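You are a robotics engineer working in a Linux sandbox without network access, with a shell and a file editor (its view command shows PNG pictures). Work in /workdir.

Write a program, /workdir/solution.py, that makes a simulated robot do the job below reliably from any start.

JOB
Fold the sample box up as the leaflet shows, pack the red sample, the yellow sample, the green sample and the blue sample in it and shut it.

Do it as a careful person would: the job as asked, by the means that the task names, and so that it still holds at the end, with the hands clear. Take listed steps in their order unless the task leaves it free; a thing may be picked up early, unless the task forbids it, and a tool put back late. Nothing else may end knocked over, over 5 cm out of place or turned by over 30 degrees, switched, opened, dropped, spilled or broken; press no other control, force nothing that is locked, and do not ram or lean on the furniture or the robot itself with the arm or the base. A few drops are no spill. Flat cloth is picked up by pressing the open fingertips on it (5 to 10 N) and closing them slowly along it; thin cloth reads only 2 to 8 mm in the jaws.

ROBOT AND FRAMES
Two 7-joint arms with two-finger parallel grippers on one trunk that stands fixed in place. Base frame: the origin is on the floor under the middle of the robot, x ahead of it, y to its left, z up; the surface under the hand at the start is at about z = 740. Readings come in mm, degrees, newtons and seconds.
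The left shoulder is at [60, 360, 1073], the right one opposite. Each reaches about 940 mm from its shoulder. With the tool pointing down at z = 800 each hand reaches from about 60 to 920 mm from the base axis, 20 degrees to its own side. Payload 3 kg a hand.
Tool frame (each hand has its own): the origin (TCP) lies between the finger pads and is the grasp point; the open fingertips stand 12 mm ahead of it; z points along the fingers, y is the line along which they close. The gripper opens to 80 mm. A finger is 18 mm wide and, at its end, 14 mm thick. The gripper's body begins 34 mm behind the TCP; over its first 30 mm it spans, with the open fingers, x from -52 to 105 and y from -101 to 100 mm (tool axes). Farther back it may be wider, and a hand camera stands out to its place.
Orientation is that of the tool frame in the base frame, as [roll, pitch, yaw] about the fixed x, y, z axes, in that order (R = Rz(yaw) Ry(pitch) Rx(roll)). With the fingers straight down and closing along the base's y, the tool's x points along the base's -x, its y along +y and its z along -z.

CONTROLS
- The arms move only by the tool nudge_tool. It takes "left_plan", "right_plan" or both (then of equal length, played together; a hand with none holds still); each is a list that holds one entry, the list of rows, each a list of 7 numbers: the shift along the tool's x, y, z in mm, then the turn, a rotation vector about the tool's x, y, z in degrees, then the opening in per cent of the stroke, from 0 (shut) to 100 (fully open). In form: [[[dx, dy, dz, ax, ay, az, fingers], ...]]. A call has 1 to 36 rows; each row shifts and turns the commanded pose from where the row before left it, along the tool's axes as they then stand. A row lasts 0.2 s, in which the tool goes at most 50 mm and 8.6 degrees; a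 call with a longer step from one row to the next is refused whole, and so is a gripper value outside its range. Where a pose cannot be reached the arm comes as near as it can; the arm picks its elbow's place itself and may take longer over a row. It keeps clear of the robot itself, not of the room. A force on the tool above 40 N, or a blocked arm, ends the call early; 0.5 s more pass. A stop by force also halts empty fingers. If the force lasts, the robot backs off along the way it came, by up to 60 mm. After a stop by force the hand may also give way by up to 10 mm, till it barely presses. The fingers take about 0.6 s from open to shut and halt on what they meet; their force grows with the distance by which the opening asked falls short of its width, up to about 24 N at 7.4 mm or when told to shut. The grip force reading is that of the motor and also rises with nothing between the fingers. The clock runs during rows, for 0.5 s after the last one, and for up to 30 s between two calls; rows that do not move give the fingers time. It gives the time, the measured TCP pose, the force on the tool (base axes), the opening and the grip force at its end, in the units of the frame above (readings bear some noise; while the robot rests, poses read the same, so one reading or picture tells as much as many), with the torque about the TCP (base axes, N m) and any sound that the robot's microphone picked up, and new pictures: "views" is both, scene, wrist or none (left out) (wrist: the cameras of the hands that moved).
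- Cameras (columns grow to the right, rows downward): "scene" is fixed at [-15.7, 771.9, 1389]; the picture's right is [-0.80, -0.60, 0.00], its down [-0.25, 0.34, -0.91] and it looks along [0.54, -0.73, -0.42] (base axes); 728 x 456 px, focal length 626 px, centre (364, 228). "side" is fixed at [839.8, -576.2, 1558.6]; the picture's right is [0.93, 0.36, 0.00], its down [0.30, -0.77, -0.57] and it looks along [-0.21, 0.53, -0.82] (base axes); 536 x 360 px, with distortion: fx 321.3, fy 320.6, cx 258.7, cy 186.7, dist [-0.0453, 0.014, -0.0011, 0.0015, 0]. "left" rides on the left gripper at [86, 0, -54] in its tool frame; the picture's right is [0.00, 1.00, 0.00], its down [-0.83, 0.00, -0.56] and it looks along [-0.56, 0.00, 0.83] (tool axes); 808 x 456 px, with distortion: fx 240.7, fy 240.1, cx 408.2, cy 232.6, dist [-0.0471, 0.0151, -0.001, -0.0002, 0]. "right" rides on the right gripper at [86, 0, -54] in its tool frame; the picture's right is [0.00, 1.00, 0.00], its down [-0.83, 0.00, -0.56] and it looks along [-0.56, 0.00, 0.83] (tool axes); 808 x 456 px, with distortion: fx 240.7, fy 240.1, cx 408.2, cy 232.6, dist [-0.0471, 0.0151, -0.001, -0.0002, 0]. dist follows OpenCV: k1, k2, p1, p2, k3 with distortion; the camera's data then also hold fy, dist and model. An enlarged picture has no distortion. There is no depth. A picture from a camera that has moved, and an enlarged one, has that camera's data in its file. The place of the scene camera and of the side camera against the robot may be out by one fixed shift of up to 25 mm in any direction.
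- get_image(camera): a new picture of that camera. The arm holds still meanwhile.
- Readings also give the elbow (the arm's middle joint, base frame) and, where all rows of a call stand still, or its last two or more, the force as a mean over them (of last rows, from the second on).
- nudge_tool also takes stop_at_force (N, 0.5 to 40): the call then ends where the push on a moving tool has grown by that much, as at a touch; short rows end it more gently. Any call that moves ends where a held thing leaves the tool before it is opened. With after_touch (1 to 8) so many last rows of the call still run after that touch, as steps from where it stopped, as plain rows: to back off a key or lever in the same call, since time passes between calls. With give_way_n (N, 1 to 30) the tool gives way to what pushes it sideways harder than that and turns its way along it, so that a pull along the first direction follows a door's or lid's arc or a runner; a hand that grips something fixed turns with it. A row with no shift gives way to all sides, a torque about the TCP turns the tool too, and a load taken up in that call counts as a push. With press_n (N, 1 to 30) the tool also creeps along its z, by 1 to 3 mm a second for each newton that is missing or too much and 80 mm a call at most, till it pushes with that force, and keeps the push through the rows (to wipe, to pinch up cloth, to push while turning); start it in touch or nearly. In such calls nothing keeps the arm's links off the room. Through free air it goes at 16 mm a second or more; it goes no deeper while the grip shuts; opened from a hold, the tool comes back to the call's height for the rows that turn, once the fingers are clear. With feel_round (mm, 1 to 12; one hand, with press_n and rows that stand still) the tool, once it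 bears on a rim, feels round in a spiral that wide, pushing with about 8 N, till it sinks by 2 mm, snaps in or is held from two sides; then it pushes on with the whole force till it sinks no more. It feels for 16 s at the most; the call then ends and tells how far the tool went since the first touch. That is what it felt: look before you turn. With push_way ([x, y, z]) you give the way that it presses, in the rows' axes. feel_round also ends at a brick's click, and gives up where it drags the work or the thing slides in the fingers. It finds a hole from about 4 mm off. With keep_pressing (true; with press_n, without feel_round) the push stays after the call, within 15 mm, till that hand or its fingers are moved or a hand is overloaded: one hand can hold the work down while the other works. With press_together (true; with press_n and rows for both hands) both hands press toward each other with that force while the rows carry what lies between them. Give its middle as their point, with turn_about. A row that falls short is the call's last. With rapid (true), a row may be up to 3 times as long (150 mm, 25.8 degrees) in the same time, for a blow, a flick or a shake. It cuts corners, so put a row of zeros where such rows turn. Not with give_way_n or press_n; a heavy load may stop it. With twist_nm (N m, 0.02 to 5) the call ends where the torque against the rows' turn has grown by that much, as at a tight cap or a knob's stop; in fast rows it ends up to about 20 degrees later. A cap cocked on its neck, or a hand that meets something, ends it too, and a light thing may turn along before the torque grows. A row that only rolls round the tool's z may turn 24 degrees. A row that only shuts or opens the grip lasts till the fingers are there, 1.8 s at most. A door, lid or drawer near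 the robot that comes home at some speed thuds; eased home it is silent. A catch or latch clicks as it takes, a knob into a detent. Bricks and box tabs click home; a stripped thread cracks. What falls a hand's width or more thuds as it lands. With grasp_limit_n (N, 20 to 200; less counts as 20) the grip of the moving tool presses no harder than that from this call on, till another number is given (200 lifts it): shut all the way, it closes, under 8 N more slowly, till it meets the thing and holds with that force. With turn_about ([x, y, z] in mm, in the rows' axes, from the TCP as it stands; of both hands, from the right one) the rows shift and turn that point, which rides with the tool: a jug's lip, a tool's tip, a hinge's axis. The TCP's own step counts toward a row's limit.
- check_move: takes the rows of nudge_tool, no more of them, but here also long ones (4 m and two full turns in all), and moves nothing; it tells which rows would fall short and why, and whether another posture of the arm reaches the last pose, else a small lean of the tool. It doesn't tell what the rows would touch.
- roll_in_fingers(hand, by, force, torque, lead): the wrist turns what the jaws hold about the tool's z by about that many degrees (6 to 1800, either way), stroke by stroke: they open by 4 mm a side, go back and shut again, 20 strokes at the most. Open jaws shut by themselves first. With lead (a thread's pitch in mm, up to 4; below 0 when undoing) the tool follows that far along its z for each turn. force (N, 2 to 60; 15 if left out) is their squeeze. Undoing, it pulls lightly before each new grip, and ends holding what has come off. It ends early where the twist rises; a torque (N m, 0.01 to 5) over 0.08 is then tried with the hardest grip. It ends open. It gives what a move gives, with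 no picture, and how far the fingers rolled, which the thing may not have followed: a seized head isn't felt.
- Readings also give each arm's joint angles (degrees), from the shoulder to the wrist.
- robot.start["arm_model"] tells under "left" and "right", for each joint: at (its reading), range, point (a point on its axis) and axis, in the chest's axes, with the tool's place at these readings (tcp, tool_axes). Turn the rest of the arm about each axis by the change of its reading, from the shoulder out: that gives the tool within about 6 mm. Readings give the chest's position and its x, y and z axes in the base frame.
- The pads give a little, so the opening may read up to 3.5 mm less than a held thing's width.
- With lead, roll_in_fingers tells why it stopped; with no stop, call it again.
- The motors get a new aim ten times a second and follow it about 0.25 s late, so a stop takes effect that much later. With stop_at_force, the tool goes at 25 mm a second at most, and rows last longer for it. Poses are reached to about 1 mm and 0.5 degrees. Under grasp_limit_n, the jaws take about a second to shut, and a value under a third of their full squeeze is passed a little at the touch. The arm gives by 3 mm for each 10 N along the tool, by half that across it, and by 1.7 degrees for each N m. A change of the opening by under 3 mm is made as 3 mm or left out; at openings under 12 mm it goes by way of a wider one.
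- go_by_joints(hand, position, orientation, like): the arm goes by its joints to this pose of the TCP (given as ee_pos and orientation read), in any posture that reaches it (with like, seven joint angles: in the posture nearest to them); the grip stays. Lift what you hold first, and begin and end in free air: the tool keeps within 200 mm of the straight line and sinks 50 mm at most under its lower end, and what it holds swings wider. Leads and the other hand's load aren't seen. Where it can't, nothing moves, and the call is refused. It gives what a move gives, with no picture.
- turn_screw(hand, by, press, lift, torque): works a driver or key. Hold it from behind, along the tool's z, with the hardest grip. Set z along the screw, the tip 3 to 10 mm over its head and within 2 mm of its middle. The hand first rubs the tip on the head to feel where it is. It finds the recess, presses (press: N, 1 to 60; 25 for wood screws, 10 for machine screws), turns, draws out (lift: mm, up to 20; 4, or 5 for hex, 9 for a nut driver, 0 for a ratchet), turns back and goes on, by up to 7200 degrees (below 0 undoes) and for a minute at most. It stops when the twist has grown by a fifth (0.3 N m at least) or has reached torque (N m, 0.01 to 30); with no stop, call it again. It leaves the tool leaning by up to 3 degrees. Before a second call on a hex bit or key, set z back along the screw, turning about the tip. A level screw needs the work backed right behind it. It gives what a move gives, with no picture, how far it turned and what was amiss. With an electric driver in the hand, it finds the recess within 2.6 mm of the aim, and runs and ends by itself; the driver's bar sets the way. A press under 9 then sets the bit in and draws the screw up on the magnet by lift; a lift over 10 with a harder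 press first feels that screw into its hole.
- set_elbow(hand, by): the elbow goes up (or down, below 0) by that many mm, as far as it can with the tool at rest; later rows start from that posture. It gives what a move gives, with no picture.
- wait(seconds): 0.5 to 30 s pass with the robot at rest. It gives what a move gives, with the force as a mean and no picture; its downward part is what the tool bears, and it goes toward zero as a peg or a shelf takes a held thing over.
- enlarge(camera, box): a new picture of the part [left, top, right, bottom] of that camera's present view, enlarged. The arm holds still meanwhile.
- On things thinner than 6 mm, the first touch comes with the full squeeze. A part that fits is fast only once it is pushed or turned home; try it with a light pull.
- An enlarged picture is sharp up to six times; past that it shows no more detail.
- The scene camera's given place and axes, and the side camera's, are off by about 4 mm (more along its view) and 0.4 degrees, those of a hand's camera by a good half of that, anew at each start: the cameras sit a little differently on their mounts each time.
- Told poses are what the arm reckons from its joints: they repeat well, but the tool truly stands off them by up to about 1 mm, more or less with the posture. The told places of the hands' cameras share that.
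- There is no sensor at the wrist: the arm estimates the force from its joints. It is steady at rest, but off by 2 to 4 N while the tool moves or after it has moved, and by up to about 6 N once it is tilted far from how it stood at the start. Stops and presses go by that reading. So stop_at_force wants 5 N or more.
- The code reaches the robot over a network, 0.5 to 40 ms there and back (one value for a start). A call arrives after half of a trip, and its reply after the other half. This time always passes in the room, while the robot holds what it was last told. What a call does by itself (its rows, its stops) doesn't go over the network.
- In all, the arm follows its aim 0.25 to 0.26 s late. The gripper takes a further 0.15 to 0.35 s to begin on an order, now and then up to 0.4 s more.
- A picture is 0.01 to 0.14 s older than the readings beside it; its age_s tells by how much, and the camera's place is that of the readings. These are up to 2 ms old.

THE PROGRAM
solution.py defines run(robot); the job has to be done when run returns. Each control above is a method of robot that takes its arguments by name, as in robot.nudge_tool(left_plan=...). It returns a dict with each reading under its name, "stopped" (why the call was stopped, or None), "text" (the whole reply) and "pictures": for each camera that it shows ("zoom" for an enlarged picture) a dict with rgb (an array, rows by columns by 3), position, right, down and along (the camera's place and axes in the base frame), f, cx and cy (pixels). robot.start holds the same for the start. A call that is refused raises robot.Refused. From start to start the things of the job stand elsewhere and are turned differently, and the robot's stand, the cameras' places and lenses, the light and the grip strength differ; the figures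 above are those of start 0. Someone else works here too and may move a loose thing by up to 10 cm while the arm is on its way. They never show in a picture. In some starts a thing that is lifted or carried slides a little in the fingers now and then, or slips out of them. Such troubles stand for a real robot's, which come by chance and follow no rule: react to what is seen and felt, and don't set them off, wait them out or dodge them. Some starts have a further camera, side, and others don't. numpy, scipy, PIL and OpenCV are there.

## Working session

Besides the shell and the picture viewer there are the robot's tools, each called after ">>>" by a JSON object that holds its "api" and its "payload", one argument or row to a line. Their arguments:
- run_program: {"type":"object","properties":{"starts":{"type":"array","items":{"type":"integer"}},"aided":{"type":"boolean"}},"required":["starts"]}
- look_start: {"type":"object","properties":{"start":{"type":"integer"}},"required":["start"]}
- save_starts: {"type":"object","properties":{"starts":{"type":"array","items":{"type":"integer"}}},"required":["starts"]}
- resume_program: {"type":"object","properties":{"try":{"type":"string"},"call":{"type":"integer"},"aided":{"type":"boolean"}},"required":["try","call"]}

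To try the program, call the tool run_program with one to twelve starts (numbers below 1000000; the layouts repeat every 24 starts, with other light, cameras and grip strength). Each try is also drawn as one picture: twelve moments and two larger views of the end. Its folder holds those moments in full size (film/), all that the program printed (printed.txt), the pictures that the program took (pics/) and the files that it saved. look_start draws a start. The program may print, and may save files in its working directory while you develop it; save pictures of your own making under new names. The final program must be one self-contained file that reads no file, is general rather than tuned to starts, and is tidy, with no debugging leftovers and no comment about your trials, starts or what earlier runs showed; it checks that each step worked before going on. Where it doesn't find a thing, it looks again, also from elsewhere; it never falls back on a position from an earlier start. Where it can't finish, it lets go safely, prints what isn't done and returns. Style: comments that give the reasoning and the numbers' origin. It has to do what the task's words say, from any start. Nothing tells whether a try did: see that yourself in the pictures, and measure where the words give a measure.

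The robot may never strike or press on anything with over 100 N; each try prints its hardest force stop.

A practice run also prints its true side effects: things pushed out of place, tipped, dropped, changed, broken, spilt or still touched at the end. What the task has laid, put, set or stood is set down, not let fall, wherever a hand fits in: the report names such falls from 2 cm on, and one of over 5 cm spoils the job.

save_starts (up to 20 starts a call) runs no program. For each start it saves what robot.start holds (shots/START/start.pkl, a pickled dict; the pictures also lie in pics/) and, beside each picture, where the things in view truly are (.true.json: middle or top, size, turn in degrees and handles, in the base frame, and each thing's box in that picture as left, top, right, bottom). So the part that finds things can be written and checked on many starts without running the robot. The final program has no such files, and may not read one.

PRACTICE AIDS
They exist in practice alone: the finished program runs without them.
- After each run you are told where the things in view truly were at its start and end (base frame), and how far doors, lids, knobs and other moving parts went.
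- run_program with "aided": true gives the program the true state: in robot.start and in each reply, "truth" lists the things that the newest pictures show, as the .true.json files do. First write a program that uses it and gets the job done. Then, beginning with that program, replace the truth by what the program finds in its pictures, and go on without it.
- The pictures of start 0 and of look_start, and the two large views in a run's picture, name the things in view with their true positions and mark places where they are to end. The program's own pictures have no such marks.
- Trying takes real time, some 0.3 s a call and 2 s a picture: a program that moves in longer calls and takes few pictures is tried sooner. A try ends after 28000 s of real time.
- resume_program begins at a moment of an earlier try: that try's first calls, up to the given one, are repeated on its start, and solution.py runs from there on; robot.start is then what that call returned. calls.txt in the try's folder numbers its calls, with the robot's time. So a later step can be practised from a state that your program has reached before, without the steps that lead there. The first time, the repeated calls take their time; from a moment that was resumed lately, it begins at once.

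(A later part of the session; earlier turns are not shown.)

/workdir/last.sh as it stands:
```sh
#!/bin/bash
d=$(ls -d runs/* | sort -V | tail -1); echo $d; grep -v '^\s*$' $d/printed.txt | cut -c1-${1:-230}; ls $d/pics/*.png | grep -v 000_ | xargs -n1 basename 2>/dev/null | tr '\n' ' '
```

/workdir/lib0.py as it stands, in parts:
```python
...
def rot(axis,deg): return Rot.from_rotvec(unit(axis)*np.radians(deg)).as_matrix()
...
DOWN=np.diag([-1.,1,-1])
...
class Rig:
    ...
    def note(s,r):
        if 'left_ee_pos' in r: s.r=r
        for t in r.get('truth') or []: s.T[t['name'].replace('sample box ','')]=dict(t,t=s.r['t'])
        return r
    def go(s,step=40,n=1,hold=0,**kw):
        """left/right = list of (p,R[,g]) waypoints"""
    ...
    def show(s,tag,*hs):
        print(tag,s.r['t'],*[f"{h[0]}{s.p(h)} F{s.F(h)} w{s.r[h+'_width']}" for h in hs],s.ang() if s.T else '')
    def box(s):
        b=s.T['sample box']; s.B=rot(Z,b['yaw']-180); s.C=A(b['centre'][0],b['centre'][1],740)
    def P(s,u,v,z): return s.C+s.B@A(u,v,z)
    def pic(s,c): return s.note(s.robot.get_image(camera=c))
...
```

```bash
cd /workdir; cat lib0.py > solution.py; cat >> solution.py <<'E'
def run(robot):
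    g=Rig(robot); g.box()
    RL=g.B@rot(X,-22)@rot(Z,-90)@DOWN; RR=g.B@rot(X,8)@rot(Z,90)@DOWN
    v=-35
    g.go(left=(g.P(0,150,150),RL,100),right=(g.P(-160,v,160),RR,0))
    g.go(left=(g.P(20,50,25),RL,100),right=(g.P(-160,v,60),RR,0))
    g.go(left=(g.P(20,50,18),RL,100),right=(g.P(-155,v,14),RR,0))
    g.go(left=(None,None),hold=3,press_n=24,keep_pressing=True); g.show('hold','left')
    g.box(); z0=12.8
    g.go(right=(g.P(-142,v,z0),RR),step=3,hold=2); g.show('edge','right')
    r=44.6-7.5
    for a in (15,30,45,60):
        g.go(right=[(g.P(-91.5-13.2-r*np.cos(np.radians(b)),v,z0+r*np.sin(np.radians(b))),RR) for b in (a-10,a-5,a)],step=3); g.show(f'a{a}','right')
    g.go(right=(g.P(-150,v,65),RR),step=5,hold=1); g.show(f'off','right')
    g.box()
    g.go(right=(g.P(-150,v,35),RR),step=5,hold=1); g.show(f'down','right')
    for u,z in ((-135,38),(-122,42),(-110,44),(-104,44),(-98,44),(-92,44),(-86,42)):
        g.go(right=(g.P(u,v,z),RR),step=3,hold=1); g.show(f'u{u}','right')
    g.pic('right'); g.pic('scene')
    for u in (-98,-104,-110,-116,-122,-128,-135,-145):
        g.go(right=(g.P(u,v,44),RR),step=3,hold=1); g.show(f'u{u}','right')
    g.note(robot.wait(seconds=5)); g.show('wait','right')
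    g.note(robot.wait(seconds=30)); g.pic('right');g.show('wait','right')
E
cat wrap.txt >> solution.py
```

```text
(no output)
```

>>> {"api": "run_program", "payload": {
  "starts": [0],
  "aided": true
}}

```text
start 0: the program ran to its end; ended at 79 s after 31 calls; force stops 0; side effects: sample box is still touched; picture: runs/015_start0/film.png
truly, at the start (base frame, mm): sample box middle [660.0, -165.0, 741.0], turned 176.0 degrees; red sample middle [561.0, 61.0, 755.0], turned 115.0 degrees; sample box inside top [660.0, -167.0, 743.0], turned 176.0 degrees; yellow sample middle [805.0, 85.0, 755.0], turned 39.0 degrees; green sample middle [733.0, 71.0, 755.0], turned -105.0 degrees; blue sample middle [659.0, 139.0, 755.0], turned -146.0 degrees; sample box back wall middle [653.0, -260.0, 741.0], turned to -0.0 degrees (shut 90.0, open 0.0); sample box right back ear middle [540.0, -251.0, 741.0], turned to 0.0 degrees (shut 90.0, open 0.0); sample box lid middle [647.0, -348.0, 741.0], turned to 0.0 degrees (shut 90.0, open 0.0); sample box right lid wing middle [543.0, -344.0, 741.0], turned to 0.0 degrees (shut 90.0, open 0.0); sample box right side middle [546.0, -158.0, 741.0], turned to 0.0 degrees (shut 90.0, open 0.0); sample box left back ear middle [767.0, -267.0, 741.0], turned to 0.0 degrees (shut 90.0, open 0.0); sample box lid flap middle [641.0, -433.0, 741.0], turned to 0.0 degrees (shut 90.0, open 0.0); sample box left lid wing middle [751.0, -358.0, 741.0], turned to 0.0 degrees (shut 90.0, open 0.0); sample box left side middle [774.0, -173.0, 741.0], turned to 0.0 degrees (shut 90.0, open 0.0); sample box front wall middle [667.0, -71.0, 741.0], turned to -0.0 degrees (shut 90.0, open 0.0)
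truly, at the end (base frame, mm): sample box middle [666.0, -172.0, 741.0], turned 177.0 degrees; red sample middle [561.0, 61.0, 755.0], turned 115.0 degrees; sample box inside top [665.0, -173.0, 743.0], turned 177.0 degrees; yellow sample middle [805.0, 85.0, 755.0], turned 39.0 degrees; green sample middle [733.0, 71.0, 755.0], turned -105.0 degrees; blue sample middle [659.0, 139.0, 755.0], turned -146.0 degrees; sample box front wall middle [671.0, -78.0, 742.0], turned to 0.0 degrees (shut 90.0, open 0.0); sample box right side middle [553.0, -165.0, 750.0], turned to 21.4 degrees (shut 90.0, open 0.0); sample box right back ear middle [548.0, -259.0, 750.0], turned to 0.0 degrees (shut 90.0, open 0.0); sample box wall top middle [673.0, -52.0, 742.0], turned to -0.0 degrees (shut 90.0, open 0.0); sample box inner wall middle [674.0, -26.0, 742.0], turned to -0.0 degrees (shut 90.0, open 0.0); sample box left front ear middle [785.0, -82.0, 742.0], turned to 0.0 degrees (shut 90.0, open 0.0); sample box left side middle [779.0, -178.0, 742.0], turned to 0.0 degrees (shut 90.0, open 0.0); sample box right front ear middle [559.0, -68.0, 750.0], turned to 0.0 degrees (shut 90.0, open 0.0); sample box back wall middle [660.0, -266.0, 741.0], turned to 0.0 degrees (shut 90.0, open 0.0); sample box right lid wing middle [551.0, -351.0, 742.0], turned to 0.0 degrees (shut 90.0, open 0.0)
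truly, parts that move: sample box back wall turns from 90 (shut) to 0 (open) degrees: -0 at the start, -0 to -0 on the way, 0 at the end; sample box right back ear turns from 90 (shut) to 0 (open) degrees: 0 at the start, 0 to 0 on the way, 0 at the end; sample box lid turns from 90 (shut) to 0 (open) degrees: 0 at the start, 0 to 0 on the way, 0 at the end; sample box right lid wing turns from 90 (shut) to 0 (open) degrees: 0 at the start, 0 to 0 on the way, 0 at the end; sample box right side turns from 90 (shut) to 0 (open) degrees: 0 at the start, 0 to 51.1 on the way, 21.4 at the end; sample box left back ear turns from 90 (shut) to 0 (open) degrees: 0 at the start, 0 to 0 on the way, 0 at the end; sample box lid flap turns from 90 (shut) to 0 (open) degrees: 0 at the start, 0 to 0 on the way, 0 at the end; sample box left lid wing turns from 90 (shut) to 0 (open) degrees: 0 at the start, 0 to 0 on the way, 0 at the end
```

```bash
cd /workdir; ./last.sh
```

```text
runs/015_start0
hold 7.8 l[ 686.1 -120.9  757.4] F[-5.3  8.7 21.3] w80.0  box[662.0, -169.0, 741.0] y176.0 t0
edge 9.9 r[ 514.1 -194.2  754.2] F[-9.7 -2.1  4.4] w0.0  box[665.0, -170.0, 741.0] y177.0 t0
a15 11.7 r[ 515.1 -194.6  761.3] F[-7.5 -2.7 -3.1] w0.0 RS9 box[665.0, -170.0, 741.0] y177.0 t0
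a30 13.4 r[ 518.4 -195.5  770.3] F[-10.7  -4.1  -1.6] w0.0 RS21 box[666.0, -171.0, 741.0] y177.0 t0
a45 15.1 r[ 524.3 -196.2  779.2] F[-13.6  -5.    0.8] w0.0 RS35 box[666.0, -171.0, 741.0] y177.0 t0
a60 16.9 r[ 533.6 -196.8  787.5] F[-12.8  -2.7   4.8] w0.0 RS51 box[666.0, -171.0, 741.0] y177.0 t0
off 19.8 r[ 510.2 -194.3  805.3] F[-1.9 -2.3 -1.3] w0.0 RS21 box[666.0, -171.0, 741.0] y177.0 t0
down 21.9 r[ 514.5 -198.2  774.7] F[-0.7 -1.1 -0.7] w0.0 RS21 box[666.0, -171.0, 741.0] y177.0 t0
u-135 23.8 r[ 529.4 -198.9  777.7] F[-1.1 -0.4 -2.4] w0.0 RS21 box[666.0, -171.0, 741.0] y177.0 t0
u-122 25.5 r[ 542.2 -199.6  781.7] F[-1.1 -0.4 -1.5] w0.0 RS21 box[666.0, -171.0, 741.0] y177.0 t0
u-110 27.3 r[ 554.4 -200.8  784. ] F[-0.9 -0.2 -1.3] w0.0 RS21 box[666.0, -171.0, 741.0] y177.0 t0
u-104 28.4 r[ 560.6 -200.5  783.4] F[-0.4 -0.6 -1.8] w0.0 RS21 box[666.0, -171.0, 741.0] y177.0 t0
u-98 29.5 r[ 566.3 -200.9  783.5] F[-1.1 -1.  -1.8] w0.0 RS21 box[666.0, -171.0, 741.0] y177.0 t0
u-92 30.9 r[ 572.9 -201.2  783.7] F[-1.1 -2.2 -1.5] w0.0 RS21 box[666.0, -171.0, 741.0] y177.0 t0
u-86 32.2 r[ 578.6 -201.8  781.4] F[-0.3 -2.3 -1.3] w0.0 RS21 box[666.0, -171.0, 741.0] y177.0 t0
u-98 34.0 r[ 566.5 -201.1  783.6] F[-0.1 -2.2 -1. ] w0.0 RS21 box[666.0, -171.0, 741.0] y177.0 t0
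u-104 35.1 r[ 560.9 -201.3  783.4] F[-0.1 -0.8 -1.5] w0.0 RS21 box[666.0, -171.0, 741.0] y177.0 t0
u-110 36.2 r[ 554.4 -200.7  783.1] F[ 1.2 -1.9 -0.8] w0.0 RS21 box[666.0, -171.0, 741.0] y177.0 t0
u-116 37.4 r[ 549.1 -200.2  783.8] F[ 1.4 -2.4 -1.2] w0.0 RS21 box[666.0, -171.0, 741.0] y177.0 t0
u-122 38.5 r[ 543.  -200.2  783.7] F[ 0.3 -1.7 -0.3] w0.0 RS21 box[666.0, -171.0, 741.0] y177.0 t0
u-128 39.8 r[ 536.7 -199.9  783.2] F[ 1.4 -2.2 -0.1] w0.0 RS21 box[666.0, -171.0, 741.0] y177.0 t0
u-135 41.1 r[ 529.4 -199.4  783.1] F[ 0.  -2.5 -1.1] w0.0 RS21 box[666.0, -171.0, 741.0] y177.0 t0
u-145 42.7 r[ 520.2 -198.5  783.9] F[-0.6 -1.6 -0.5] w0.0 RS21 box[666.0, -171.0, 741.0] y177.0 t0
wait 48.2 r[ 520.3 -198.5  783.9] F[-0.5 -1.6 -0.4] w0.0 RS21 box[666.0, -171.0, 741.0] y177.0 t0
wait 78.7 r[ 520.3 -198.5  783.9] F[-0.7 -1.7 -0.5] w0.0 RS21 box[666.0, -172.0, 741.0] y177.0 t0
024_right.png 025_scene.png 040_right.png 
```

```bash
cd /workdir; cat -n runs/015_start0/calls.txt | sed -n 7,13p; cat lib0.py > solution.py; cat >> solution.py <<'E'
def run(robot):
    g=Rig(robot); g.box()
    RR=g.B@rot(X,8)@rot(Z,90)@DOWN
    v=-35
    def push(path,R=RR):
        for u,z in path:
            g.go(right=(g.P(u,v,z),R),step=3); g.show(f'u{u}','right')
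    g.go(right=(g.P(-152,v,18),RR),step=5,hold=1); g.show(f'down','right')
    push(((-142,22),(-132,32),(-122,38),(-113,42),(-104,44)))
    push(((-116,42),(-128,36),(-140,30),(-150,25)))
    push(((-132,32),(-116,42),(-104,44),(-95,44),(-88,42)))
    g.pic('right'); g.pic('scene')
    push(((-104,44),(-116,42),(-128,36),(-140,30)))
    push(((-116,42),(-95,44),(-84,40),(-76,35),(-70,28)))
    g.pic('right'); g.pic('scene')
    g.note(robot.wait(seconds=10)); g.show('wait','right')
    push(((-76,35),(-88,42),(-104,44),(-116,42),(-128,36),(-140,30)))
    g.note(robot.wait(seconds=30)); g.pic('right');g.show('wait','right')
E
cat wrap.txt >> solution.py
```

```text
     7	7 13.4 s nudge_tool
     8	8 15.1 s nudge_tool
     9	9 16.9 s nudge_tool
    10	10 19.8 s nudge_tool
    11	11 21.9 s nudge_tool
    12	12 23.8 s nudge_tool
    13	13 25.5 s nudge_tool
```

>>> {"api": "resume_program", "payload": {
  "try": "runs/015_start0",
  "call": 10,
  "aided": true
}}

```text
start 0: the program ran to its end; ended at 108 s after 37 calls; force stops 0; side effects: sample box is still touched; picture: runs/016_start0/film.png
truly, at the start (base frame, mm): sample box middle [660.0, -165.0, 741.0], turned 176.0 degrees; red sample middle [561.0, 61.0, 755.0], turned 115.0 degrees; sample box inside top [660.0, -167.0, 743.0], turned 176.0 degrees; yellow sample middle [805.0, 85.0, 755.0], turned 39.0 degrees; green sample middle [733.0, 71.0, 755.0], turned -105.0 degrees; blue sample middle [659.0, 139.0, 755.0], turned -146.0 degrees; sample box back wall middle [653.0, -260.0, 741.0], turned to -0.0 degrees (shut 90.0, open 0.0); sample box right back ear middle [540.0, -251.0, 741.0], turned to 0.0 degrees (shut 90.0, open 0.0); sample box lid middle [647.0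, -348.0, 741.0], turned to 0.0 degrees (shut 90.0, open 0.0); sample box right lid wing middle [543.0, -344.0, 741.0], turned to 0.0 degrees (shut 90.0, open 0.0); sample box right side middle [546.0, -158.0, 741.0], turned to 0.0 degrees (shut 90.0, open 0.0); sample box left back ear middle [767.0, -267.0, 741.0], turned to 0.0 degrees (shut 90.0, open 0.0); sample box lid flap middle [641.0, -433.0, 741.0], turned to 0.0 degrees (shut 90.0, open 0.0); sample box left lid wing middle [751.0, -358.0, 741.0], turned to 0.0 degrees (shut 90.0, open 0.0); sample box left side middle [774.0, -173.0, 741.0], turned to 0.0 degrees (shut 90.0, open 0.0); sample box front wall middle [667.0, -71.0, 741.0], turned to -0.0 degrees (shut 90.0, open 0.0)
truly, at the end (base frame, mm): sample box middle [668.0, -172.0, 741.0], turned 178.0 degrees; red sample middle [561.0, 61.0, 755.0], turned 115.0 degrees; sample box inside top [668.0, -173.0, 743.0], turned 178.0 degrees; yellow sample middle [805.0, 85.0, 755.0], turned 39.0 degrees; green sample middle [733.0, 71.0, 755.0], turned -105.0 degrees; blue sample middle [659.0, 139.0, 755.0], turned -146.0 degrees; sample box front wall middle [672.0, -78.0, 742.0], turned to 0.0 degrees (shut 90.0, open 0.0); sample box right side middle [577.0, -168.0, 764.0], turned to 91.0 degrees (shut 90.0, open 0.0); sample box right back ear middle [561.0, -258.0, 764.0], turned to -28.6 degrees (shut 90.0, open 0.0); sample box wall top middle [673.0, -52.0, 742.0], turned to -0.0 degrees (shut 90.0, open 0.0); sample box inner wall middle [674.0, -26.0, 742.0], turned to -0.0 degrees (shut 90.0, open 0.0); sample box left front ear middle [786.0, -79.0, 742.0], turned to 0.0 degrees (shut 90.0, open 0.0); sample box left side middle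 [782.0, -176.0, 742.0], turned to 0.0 degrees (shut 90.0, open 0.0); sample box right front ear middle [567.0, -75.0, 764.0], turned to -28.6 degrees (shut 90.0, open 0.0); sample box back wall middle [665.0, -266.0, 742.0], turned to 0.0 degrees (shut 90.0, open 0.0); sample box right lid wing middle [557.0, -354.0, 742.0], turned to 0.0 degrees (shut 90.0, open 0.0)
truly, parts that move: sample box back wall turns from 90 (shut) to 0 (open) degrees: -0 at the start, -0 to -0 on the way, 0 at the end; sample box right back ear turns from 90 (shut) to 0 (open) degrees: 0 at the start, -55.2 to 0 on the way, -28.6 at the end; sample box lid turns from 90 (shut) to 0 (open) degrees: 0 at the start, 0 to 0 on the way, 0 at the end; sample box right lid wing turns from 90 (shut) to 0 (open) degrees: 0 at the start, 0 to 0 on the way, 0 at the end; sample box right side turns from 90 (shut) to 0 (open) degrees: 0 at the start, 0 to 153.6 on the way, 91 at the end; sample box left back ear turns from 90 (shut) to 0 (open) degrees: 0 at the start, 0 to 0 on the way, 0 at the end; sample box lid flap turns from 90 (shut) to 0 (open) degrees: 0 at the start, 0 to 0 on the way, 0 at the end; sample box left lid wing turns from 90 (shut) to 0 (open) degrees: 0 at the start, 0 to 0 on the way, 0 at the end
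```

```bash
cd /workdir; ./last.sh
```

```text
runs/016_start0
down 22.5 r[ 511.9 -197.7  757.9] F[ 0.4 -1.2 -0.3] w0.0 RS21 box[666.0, -171.0, 741.0] y177.0 t0
u-142 23.8 r[ 519.1 -198.2  761.7] F[-6.5 -0.6  0. ] w0.0 RS23 box[666.0, -171.0, 741.0] y177.0 t0
u-132 25.3 r[ 528.1 -198.8  773.4] F[-12.5  -1.5   5.2] w0.0 RS42 box[666.0, -171.0, 741.0] y177.0 t0
u-122 26.7 r[ 539.9 -199.1  779.3] F[-3.4  1.  -2. ] w0.0 RS64 box[667.0, -171.0, 741.0] y177.0 t0
u-113 28.0 r[ 549.  -199.9  782.2] F[-3.9  0.7 -0.3] w0.0 RS76 box[667.0, -171.0, 741.0] y177.0 t0
u-104 29.3 r[ 558.5 -200.   783.7] F[-4.2  0.5 -1.5] w0.0 RS89 box[667.0, -171.0, 741.0] y177.0 t0
u-116 30.9 r[ 547.5 -199.8  781.9] F[-2.3 -1.7 -2.5] w0.0 RS75 box[667.0, -171.0, 741.0] y177.0 t0
u-128 32.4 r[ 535.6 -199.1  776.2] F[-1.6 -1.7 -1.4] w0.0 RS58 box[667.0, -171.0, 741.0] y177.0 t0
u-140 33.9 r[ 523.9 -198.8  769.9] F[ 0.5 -1.6 -1.1] w0.0 RS44 box[667.0, -171.0, 741.0] y177.0 t0
u-150 35.2 r[ 513.4 -198.4  765. ] F[ 1.1 -0.9 -2.2] w0.0 RS44 box[667.0, -171.0, 741.0] y177.0 t0
u-132 37.2 r[ 530.8 -199.7  773.4] F[-3.3 -2.9  3.6] w0.0 RS49 box[667.0, -171.0, 741.0] y177.0 t0
u-116 39.1 r[ 547.6 -200.5  781. ] F[-1.  -0.9 -2.6] w0.0 RS76 box[667.0, -171.0, 741.0] y177.0 t0
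u-104 40.6 r[ 558.9 -201.3  783.3] F[-3.3 -2.5 -1.2] w0.0 RS90 box[667.0, -171.0, 741.0] y177.0 t0
u-95 42.0 r[ 567.  -201.7  782.5] F[-5.5 -3.4 -3.1] w0.0 RS106 box[667.0, -171.0, 741.0] y177.0 t0
u-88 43.1 r[ 574.6 -202.   780.3] F[-4.8 -2.2 -0.3] w0.0 RS121 box[667.0, -171.0, 741.0] y177.0 t0
u-104 44.9 r[ 559.9 -200.9  783.5] F[-2.8 -2.9  1.9] w0.0 RS92 box[667.0, -171.0, 741.0] y177.0 t0
u-116 46.4 r[ 547.5 -200.9  781.4] F[ 0.2 -3.3 -0.3] w0.0 RS76 box[667.0, -171.0, 741.0] y177.0 t0
u-128 47.9 r[ 536.2 -200.4  775.7] F[-0.5 -2.3  0.1] w0.0 RS61 box[667.0, -171.0, 741.0] y177.0 t0
u-140 49.5 r[ 523.8 -199.7  769.6] F[-0.2 -1.4 -0.9] w0.0 RS60 box[667.0, -171.0, 741.0] y177.0 t0
u-116 51.8 r[ 548.1 -200.9  780.7] F[-0.8 -2.4 -0.7] w0.0 RS76 box[666.0, -171.0, 741.0] y177.0 t0
u-95 53.9 r[ 567.5 -201.9  781.6] F[-3.8 -2.4 -3.1] w0.0 RS107 box[666.0, -171.0, 741.0] y177.0 t0
u-84 55.2 r[ 578.6 -202.6  777.8] F[-5.9 -1.9 -1.1] w0.0 RS131 box[666.0, -171.0, 741.0] y177.0 t0
u-76 56.6 r[ 584.2 -203.4  774. ] F[-13.   -2.9   2.4] w0.0 RS139 RFE-7 RBE-7 box[667.0, -171.0, 741.0] y177.0 t0
u-70 57.9 r[ 589.5 -204.   769.9] F[-17.2  -4.   10.3] w0.0 RS146 RFE-24 RBE-24 box[669.0, -171.0, 741.0] y178.0 t0
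wait 68.5 r[ 591.1 -204.   768.1] F[-11.2  -3.2   4.8] w0.0 RS154 RFE-55 RBE-55 box[669.0, -171.0, 741.0] y178.0 t0
u-76 69.8 r[ 587.9 -203.6  774.1] F[-4.1 -2.2 -0.3] w0.0 RS144 RFE-31 RBE-31 box[669.0, -171.0, 741.0] y178.0 t0
u-88 71.3 r[ 575.6 -202.8  780.9] F[-0.7 -1.1  0.1] w0.0 RS118 RFE-29 RBE-29 box[669.0, -171.0, 741.0] y178.0 t0
u-104 73.1 r[ 560.1 -201.6  782.9] F[ 0.7 -0.9 -1. ] w0.0 RS91 RFE-29 RBE-29 box[669.0, -171.0, 741.0] y178.0 t0
u-116 74.6 r[ 548.  -201.9  780.6] F[ 0.5 -2.  -1.8] w0.0 RS91 RFE-29 RBE-29 box[669.0, -171.0, 741.0] y178.0 t0
u-128 76.1 r[ 536.  -201.4  774.6] F[-0.6 -1.  -1.5] w0.0 RS91 RFE-29 RBE-29 box[669.0, -171.0, 741.0] y178.0 t0
u-140 77.7 r[ 523.6 -200.4  768.6] F[-0.3 -0.7 -1.4] w0.0 RS91 RFE-29 RBE-29 box[669.0, -171.0, 741.0] y178.0 t0
wait 108.2 r[ 523.7 -200.5  768.7] F[ 0.  -0.8 -1.3] w0.0 RS91 RFE-29 RBE-29 box[668.0, -172.0, 741.0] y178.0 t0
034_right.png 035_scene.png 047_right.png 048_scene.png 060_right.png 
```

```bash
cd /workdir
sed -n 22,26p runs/016_start0/calls.txt; cat lib0.py > solution.py; cat >> solution.py <<'E'
def run(robot):
    g=Rig(robot); g.box()
    RR=g.B@rot(X,8)@rot(Z,90)@DOWN
    v=-35
    def push(path,R=RR):
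        for u,z in path:
            g.go(right=(g.P(u,v,z),R),step=5); 
        g.show(f'u{u}','right')
    back=((-104,44),(-116,42),(-128,36),(-140,30))
    fw=((-128,36),(-116,42),(-104,44),(-95,44),(-88,42))
    g.show('s','right')
    for t in (5,10,30,60):
        for k in range(max(1,t//30)): g.note(robot.wait(seconds=min(t,30)))
        g.show(f'wait{t}','right')
        push(back); push(fw)
    for i in range(3):
        push(back); push(fw)
    push(back)
    g.note(robot.wait(seconds=30)); g.show('wait','right')
E
cat wrap.txt >> solution.py
```

```text
22 39.1 s nudge_tool
23 40.6 s nudge_tool
24 42.0 s nudge_tool
25 43.1 s nudge_tool
26 43.1 s get_image
```

>>> {"api": "resume_program", "payload": {
  "try": "runs/016_start0",
  "call": 24,
  "aided": true
}}

```text
start 0: the program ran to its end; ended at 254 s after 73 calls; force stops 0; side effects: sample box is still touched; picture: runs/017_start0/film.png
truly, at the start (base frame, mm): sample box middle [660.0, -165.0, 741.0], turned 176.0 degrees; red sample middle [561.0, 61.0, 755.0], turned 115.0 degrees; sample box inside top [660.0, -167.0, 743.0], turned 176.0 degrees; yellow sample middle [805.0, 85.0, 755.0], turned 39.0 degrees; green sample middle [733.0, 71.0, 755.0], turned -105.0 degrees; blue sample middle [659.0, 139.0, 755.0], turned -146.0 degrees; sample box back wall middle [653.0, -260.0, 741.0], turned to -0.0 degrees (shut 90.0, open 0.0); sample box right back ear middle [540.0, -251.0, 741.0], turned to 0.0 degrees (shut 90.0, open 0.0); sample box lid middle [647.0, -348.0, 741.0], turned to 0.0 degrees (shut 90.0, open 0.0); sample box right lid wing middle [543.0, -344.0, 741.0], turned to 0.0 degrees (shut 90.0, open 0.0); sample box right side middle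 [546.0, -158.0, 741.0], turned to 0.0 degrees (shut 90.0, open 0.0); sample box left back ear middle [767.0, -267.0, 741.0], turned to 0.0 degrees (shut 90.0, open 0.0); sample box lid flap middle [641.0, -433.0, 741.0], turned to 0.0 degrees (shut 90.0, open 0.0); sample box left lid wing middle [751.0, -358.0, 741.0], turned to 0.0 degrees (shut 90.0, open 0.0); sample box left side middle [774.0, -173.0, 741.0], turned to 0.0 degrees (shut 90.0, open 0.0); sample box front wall middle [667.0, -71.0, 741.0], turned to -0.0 degrees (shut 90.0, open 0.0)
truly, at the end (base frame, mm): sample box middle [666.0, -173.0, 741.0], turned 177.0 degrees; red sample middle [561.0, 61.0, 755.0], turned 115.0 degrees; sample box inside top [666.0, -174.0, 743.0], turned 177.0 degrees; yellow sample middle [805.0, 85.0, 755.0], turned 39.0 degrees; green sample middle [733.0, 71.0, 755.0], turned -105.0 degrees; blue sample middle [659.0, 139.0, 755.0], turned -146.0 degrees; sample box right side middle [568.0, -168.0, 763.0], turned to 74.3 degrees (shut 90.0, open 0.0); sample box front wall middle [671.0, -78.0, 742.0], turned to 0.0 degrees (shut 90.0, open 0.0); sample box right back ear middle [564.0, -261.0, 763.0], turned to 0.0 degrees (shut 90.0, open 0.0); sample box wall top middle [672.0, -53.0, 742.0], turned to -0.0 degrees (shut 90.0, open 0.0); sample box inner wall middle [674.0, -27.0, 742.0], turned to -0.0 degrees (shut 90.0, open 0.0); sample box left front ear middle [785.0, -82.0, 742.0], turned to 0.0 degrees (shut 90.0, open 0.0); sample box left side middle [780.0, -179.0, 742.0], turned to 0.0 degrees (shut 90.0, open 0.0); sample box right front ear middle [574.0, -71.0, 763.0], turned to 0.0 degrees (shut 90.0, open 0.0); sample box back wall middle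 [661.0, -267.0, 741.0], turned to 0.0 degrees (shut 90.0, open 0.0); sample box right lid wing middle [552.0, -353.0, 742.0], turned to 0.0 degrees (shut 90.0, open 0.0)
truly, parts that move: sample box back wall turns from 90 (shut) to 0 (open) degrees: -0 at the start, -0 to -0 on the way, 0 at the end; sample box right back ear turns from 90 (shut) to 0 (open) degrees: 0 at the start, 0 to 0 on the way, 0 at the end; sample box lid turns from 90 (shut) to 0 (open) degrees: 0 at the start, 0 to 0 on the way, 0 at the end; sample box right lid wing turns from 90 (shut) to 0 (open) degrees: 0 at the start, 0 to 0 on the way, 0 at the end; sample box right side turns from 90 (shut) to 0 (open) degrees: 0 at the start, 0 to 126 on the way, 74.3 at the end; sample box left back ear turns from 90 (shut) to 0 (open) degrees: 0 at the start, 0 to 0 on the way, 0 at the end; sample box lid flap turns from 90 (shut) to 0 (open) degrees: 0 at the start, 0 to 0 on the way, 0 at the end; sample box left lid wing turns from 90 (shut) to 0 (open) degrees: 0 at the start, 0 to 0 on the way, 0 at the end
```

```bash
cd /workdir; ./last.sh; sed -n 20,28p runs/016_start0/calls.txt
```

```text
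runs/017_start0
s 42.0 r[ 567.2 -201.5  782.4] F[-5.5 -3.4 -3.1] w0.0 RS106 box[667.0, -171.0, 741.0] y177.0 t0
wait5 47.5 r[ 567.4 -201.6  782.5] F[-4.9 -3.2 -3. ] w0.0 RS106 box[667.0, -171.0, 741.0] y177.0 t0
u-140 51.8 r[ 527.7 -199.2  770.5] F[ 0.8 -2.8 -1.8] w0.0 RS60 box[667.0, -171.0, 741.0] y177.0 t0
u-88 57.0 r[ 578.  -200.6  783.1] F[-4.3 -1.1 -0.5] w0.0 RS124 box[667.0, -171.0, 741.0] y177.0 t0
wait10 67.5 r[ 578.3 -200.8  783.2] F[-4.1 -1.4 -0.3] w0.0 RS124 box[667.0, -171.0, 741.0] y177.0 t0
u-140 72.3 r[ 527.3 -199.   771. ] F[ 0.2  0.3 -0.3] w0.0 RS73 box[667.0, -171.0, 741.0] y177.0 t0
u-88 77.5 r[ 578.4 -201.1  782.8] F[-2.9 -0.8 -1.3] w0.0 RS125 box[666.0, -171.0, 741.0] y177.0 t0
wait30 108.0 r[ 578.7 -201.5  783. ] F[-2.7 -1.5 -0.8] w0.0 RS125 box[666.0, -172.0, 741.0] y177.0 t0
u-140 112.7 r[ 527.5 -198.2  770.5] F[ 1.8 -2.4 -2. ] w0.0 RS74 box[666.0, -172.0, 741.0] y177.0 t0
u-88 118.0 r[ 578.3 -200.4  783. ] F[-3.8 -1.5 -2.5] w0.0 RS125 box[666.0, -172.0, 741.0] y177.0 t0
wait60 179.0 r[ 578.8 -200.7  783.4] F[-3.2 -2.1 -2. ] w0.0 RS125 box[666.0, -172.0, 741.0] y177.0 t0
u-140 183.7 r[ 527.9 -198.5  770.7] F[ 1.9 -1.2 -1. ] w0.0 RS74 box[666.0, -172.0, 741.0] y177.0 t0
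u-88 189.0 r[ 578.7 -200.6  783.1] F[-4.3 -1.5 -2.1] w0.0 RS126 box[666.0, -172.0, 741.0] y177.0 t0
u-140 193.7 r[ 527.4 -198.1  771. ] F[-0.4 -1.4  0.8] w0.0 RS74 box[666.0, -172.0, 741.0] y177.0 t0
u-88 198.9 r[ 578.5 -200.4  782.9] F[-1.8 -1.1 -1.6] w0.0 RS126 box[666.0, -172.0, 741.0] y177.0 t0
u-140 203.7 r[ 526.9 -198.   770.9] F[-0.6 -2.2  1.6] w0.0 RS74 box[666.0, -172.0, 741.0] y177.0 t0
u-88 208.9 r[ 578.4 -200.2  783.4] F[-4.2 -0.3 -3. ] w0.0 RS125 box[666.0, -172.0, 741.0] y177.0 t0
u-140 213.6 r[ 527.  -197.6  771. ] F[-1.3 -1.6 -1.2] w0.0 RS74 box[666.0, -172.0, 741.0] y177.0 t0
u-88 218.9 r[ 578.4 -200.2  783.5] F[-3.4 -1.2 -2.5] w0.0 RS125 box[666.0, -172.0, 741.0] y177.0 t0
u-140 223.6 r[ 527.3 -197.5  770.7] F[ 0.1 -2.6 -0.6] w0.0 RS74 box[666.0, -172.0, 741.0] y177.0 t0
wait 254.1 r[ 527.5 -197.5  770.9] F[ 0.3 -2.5 -0.4] w0.0 RS74 box[666.0, -173.0, 741.0] y177.0 t0
20 35.2 s nudge_tool
21 37.2 s nudge_tool
22 39.1 s nudge_tool
23 40.6 s nudge_tool
24 42.0 s nudge_tool
25 43.1 s nudge_tool
26 43.1 s get_image
27 43.1 s get_image
28 44.9 s nudge_toolls: cannot access 'runs/017_start0/pics/*.png': No such file or directory
```

```bash
cd /workdir; ls; cat lib0.py; cat last.sh; cat wrap.txt; cat devlib.py
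```

```text
devlib.py
last.sh
lib0.py
pics
runs
shots
solution.py
start0
tools_list.py
v
wrap.txt
import numpy as np, cv2, json
from scipy.spatial.transform import Rotation as Rot
np.set_printoptions(precision=1,suppress=True,linewidth=200)
def A(*x): return np.array(x,float)
def unit(v): v=np.asarray(v,float); return v/np.linalg.norm(v)
def rot(axis,deg): return Rot.from_rotvec(unit(axis)*np.radians(deg)).as_matrix()
def frame(z,x=None,y=None):
    z=unit(z)
    if x is not None:
        x=unit(np.asarray(x,float)-z*np.dot(x,z)); y=np.cross(z,x)
    else:
        y=unit(np.asarray(y,float)-z*np.dot(y,z)); x=np.cross(y,z)
    return np.stack([x,y,z],1)
X,Y,Z=np.eye(3)
DOWN=np.diag([-1.,1,-1])
def pose(r,h):
    return np.array(r[h+'_ee_pos'],float), Rot.from_euler('xyz',r[h+'_orientation'],degrees=True).as_matrix()
def rows_to(p,R,p1,R1,g,step=40,n=1):
    rv=Rot.from_matrix(R.T@R1).as_rotvec()
    n=int(max(n,np.ceil(np.linalg.norm(p1-p)/step),np.ceil(np.degrees(np.linalg.norm(rv))/8)))
    out=[]
    for i in range(n):
        Ri=R@Rot.from_rotvec(rv*i/n).as_matrix()
        out.append([float(x) for x in list(Ri.T@(p1-p)/n)+list(np.degrees(rv)/n)+[g]])
    return out
class Rig:
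    def __init__(s,robot):
        s.robot=robot; s.r=robot.start; s.cmd={h:pose(s.r,h) for h in ('left','right')}
        s.g={h:float(np.clip(s.r[h+'_width']/0.8,0,100)) for h in ('left','right')}; s.T={}; s.note(s.r)
    def note(s,r):
        if 'left_ee_pos' in r: s.r=r
        for t in r.get('truth') or []: s.T[t['name'].replace('sample box ','')]=dict(t,t=s.r['t'])
        return r
    def go(s,step=40,n=1,hold=0,**kw):
        """left/right = list of (p,R[,g]) waypoints"""
        W={h:kw.pop(h) for h in ('left','right') if h in kw}
        W={h:(w if isinstance(w,list) else [w]) for h,w in W.items()}
        m=max(len(w) for w in W.values()); rows={h:[] for h in W}; cur={h:s.cmd[h] for h in W}
        for i in range(m):
            tg={}
            for h,w in W.items():
                q=w[min(i,len(w)-1)]
                if len(q)>2: s.g[h]=float(q[2])
                tg[h]=(cur[h][0] if q[0] is None else np.asarray(q[0],float),cur[h][1] if q[1] is None else q[1])
            k=max(len(rows_to(*cur[h],*tg[h],0,step,n)) for h in W)
            for h in W: rows[h]+=rows_to(*cur[h],*tg[h],s.g[h],step,k); cur[h]=tg[h]
        for h in W: rows[h]+=[[0.]*6+[s.g[h]]]*hold
        N=len(rows[h]); p0={h:s.cmd[h] for h in W}
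        views=kw.pop('views',None)
        for a in range(0,N,36):
            k2=dict(kw); 
            if views and a+36>=N: k2['views']=views
            r=s.note(s.robot.nudge_tool(**{h+'_plan':[rows[h][a:a+36]] for h in W},**k2))
            if r['stopped']: break
        for h in W:
            p,R=pose(r,h)
            if r['stopped'] or 'press_n' in kw: s.cmd[h]=(p,R)
            else:
                s.cmd[h]=cur[h]
                e=np.linalg.norm(p-cur[h][0]); ea=np.degrees(np.linalg.norm(Rot.from_matrix(R.T@cur[h][1]).as_rotvec()))
                if e>13 or ea>4: print('  !! off',h,round(e,1),round(ea,1),r['text'].split('\n')[-1][:250])
        if r['stopped'] and 'stop_at_force' not in kw: print('  !! stopped',r['stopped'])
        return r
    def F(s,h): return A(*s.r[h+'_ft_force'])
    def p(s,h): return pose(s.r,h)[0]
    def ang(s):
        sh={'right side':'RS','left side':'LS','right front ear':'RFE','left front ear':'LFE','right back ear':'RBE','left back ear':'LBE','front wall':'FW','wall top':'WT','inner wall':'IW','back wall':'BW','lid':'LID','lid flap':'FL','right lid wing':'RW','left lid wing':'LW'}
        b=s.T['sample box']
        return ' '.join(f"{v}{s.T[k]['now']:.0f}" for k,v in sh.items() if k in s.T and s.T[k]['t']==s.r['t'] and abs(s.T[k]['now'])>0.5)+f" box{b['centre']} y{b['yaw']} t{b['tilt']}"
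    def show(s,tag,*hs):
        print(tag,s.r['t'],*[f"{h[0]}{s.p(h)} F{s.F(h)} w{s.r[h+'_width']}" for h in hs],s.ang() if s.T else '')
    def box(s):
        b=s.T['sample box']; s.B=rot(Z,b['yaw']-180); s.C=A(b['centre'][0],b['centre'][1],740)
    def P(s,u,v,z): return s.C+s.B@A(u,v,z)
    def pic(s,c): return s.note(s.robot.get_image(camera=c))
    def zoom(s,c,box): return s.robot.enlarge(camera=c,box=box)
FT=13.2
def straddle(H,o,cam,phi,w,Q=None,O=None):
    """hand across a hinge. H: point on hinge at table level, o: outward, cam: camera side, phi: lean inward.
    Q=(s,z) of inner finger's back tip edge, or O=(s,z) of outer finger's pad tip edge"""
    c,s_=np.cos(np.radians(phi)),np.sin(np.radians(phi))
    z=-Z*c+o*s_; yo=o*c+Z*s_
    R=frame(z,x=cam)
    if Q is not None: p=H+o*Q[0]+Z*Q[1]+(w/2+FT)*yo-12*z
    else: p=H+o*O[0]+Z*O[1]-w/2*yo-12*z
    return (p,R,w/0.8)
#!/bin/bash
d=$(ls -d runs/* | sort -V | tail -1); echo $d; grep -v '^\s*$' $d/printed.txt | cut -c1-${1:-230}; ls $d/pics/*.png | grep -v 000_ | xargs -n1 basename 2>/dev/null | tr '\n' ' '
_run=run
def run(robot):
    try: _run(robot)
    finally: print('\n'*4000)
import numpy as np, cv2, json
from PIL import Image
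def load(path):
    c=json.load(open(path+'.json')); c['rgb']=np.array(Image.open(path+'.png').convert('RGB')); return c
def project(c,P):
    P=np.asarray(P,float); d=P-np.array(c['position'])
    z=d@np.array(c['along']); x=d@np.array(c['right'])/z; y=d@np.array(c['down'])/z
    if c.get('dist') is not None:
        k1,k2,p1,p2,k3=c['dist']; r2=x*x+y*y; s=1+k1*r2+k2*r2*r2+k3*r2**3
        x,y=x*s+2*p1*x*y+p2*(r2+2*x*x), y*s+p1*(r2+2*y*y)+2*p2*x*y
    return np.stack([c['cx']+c['f']*x,c['cy']+c.get('fy',c['f'])*y],-1)
```

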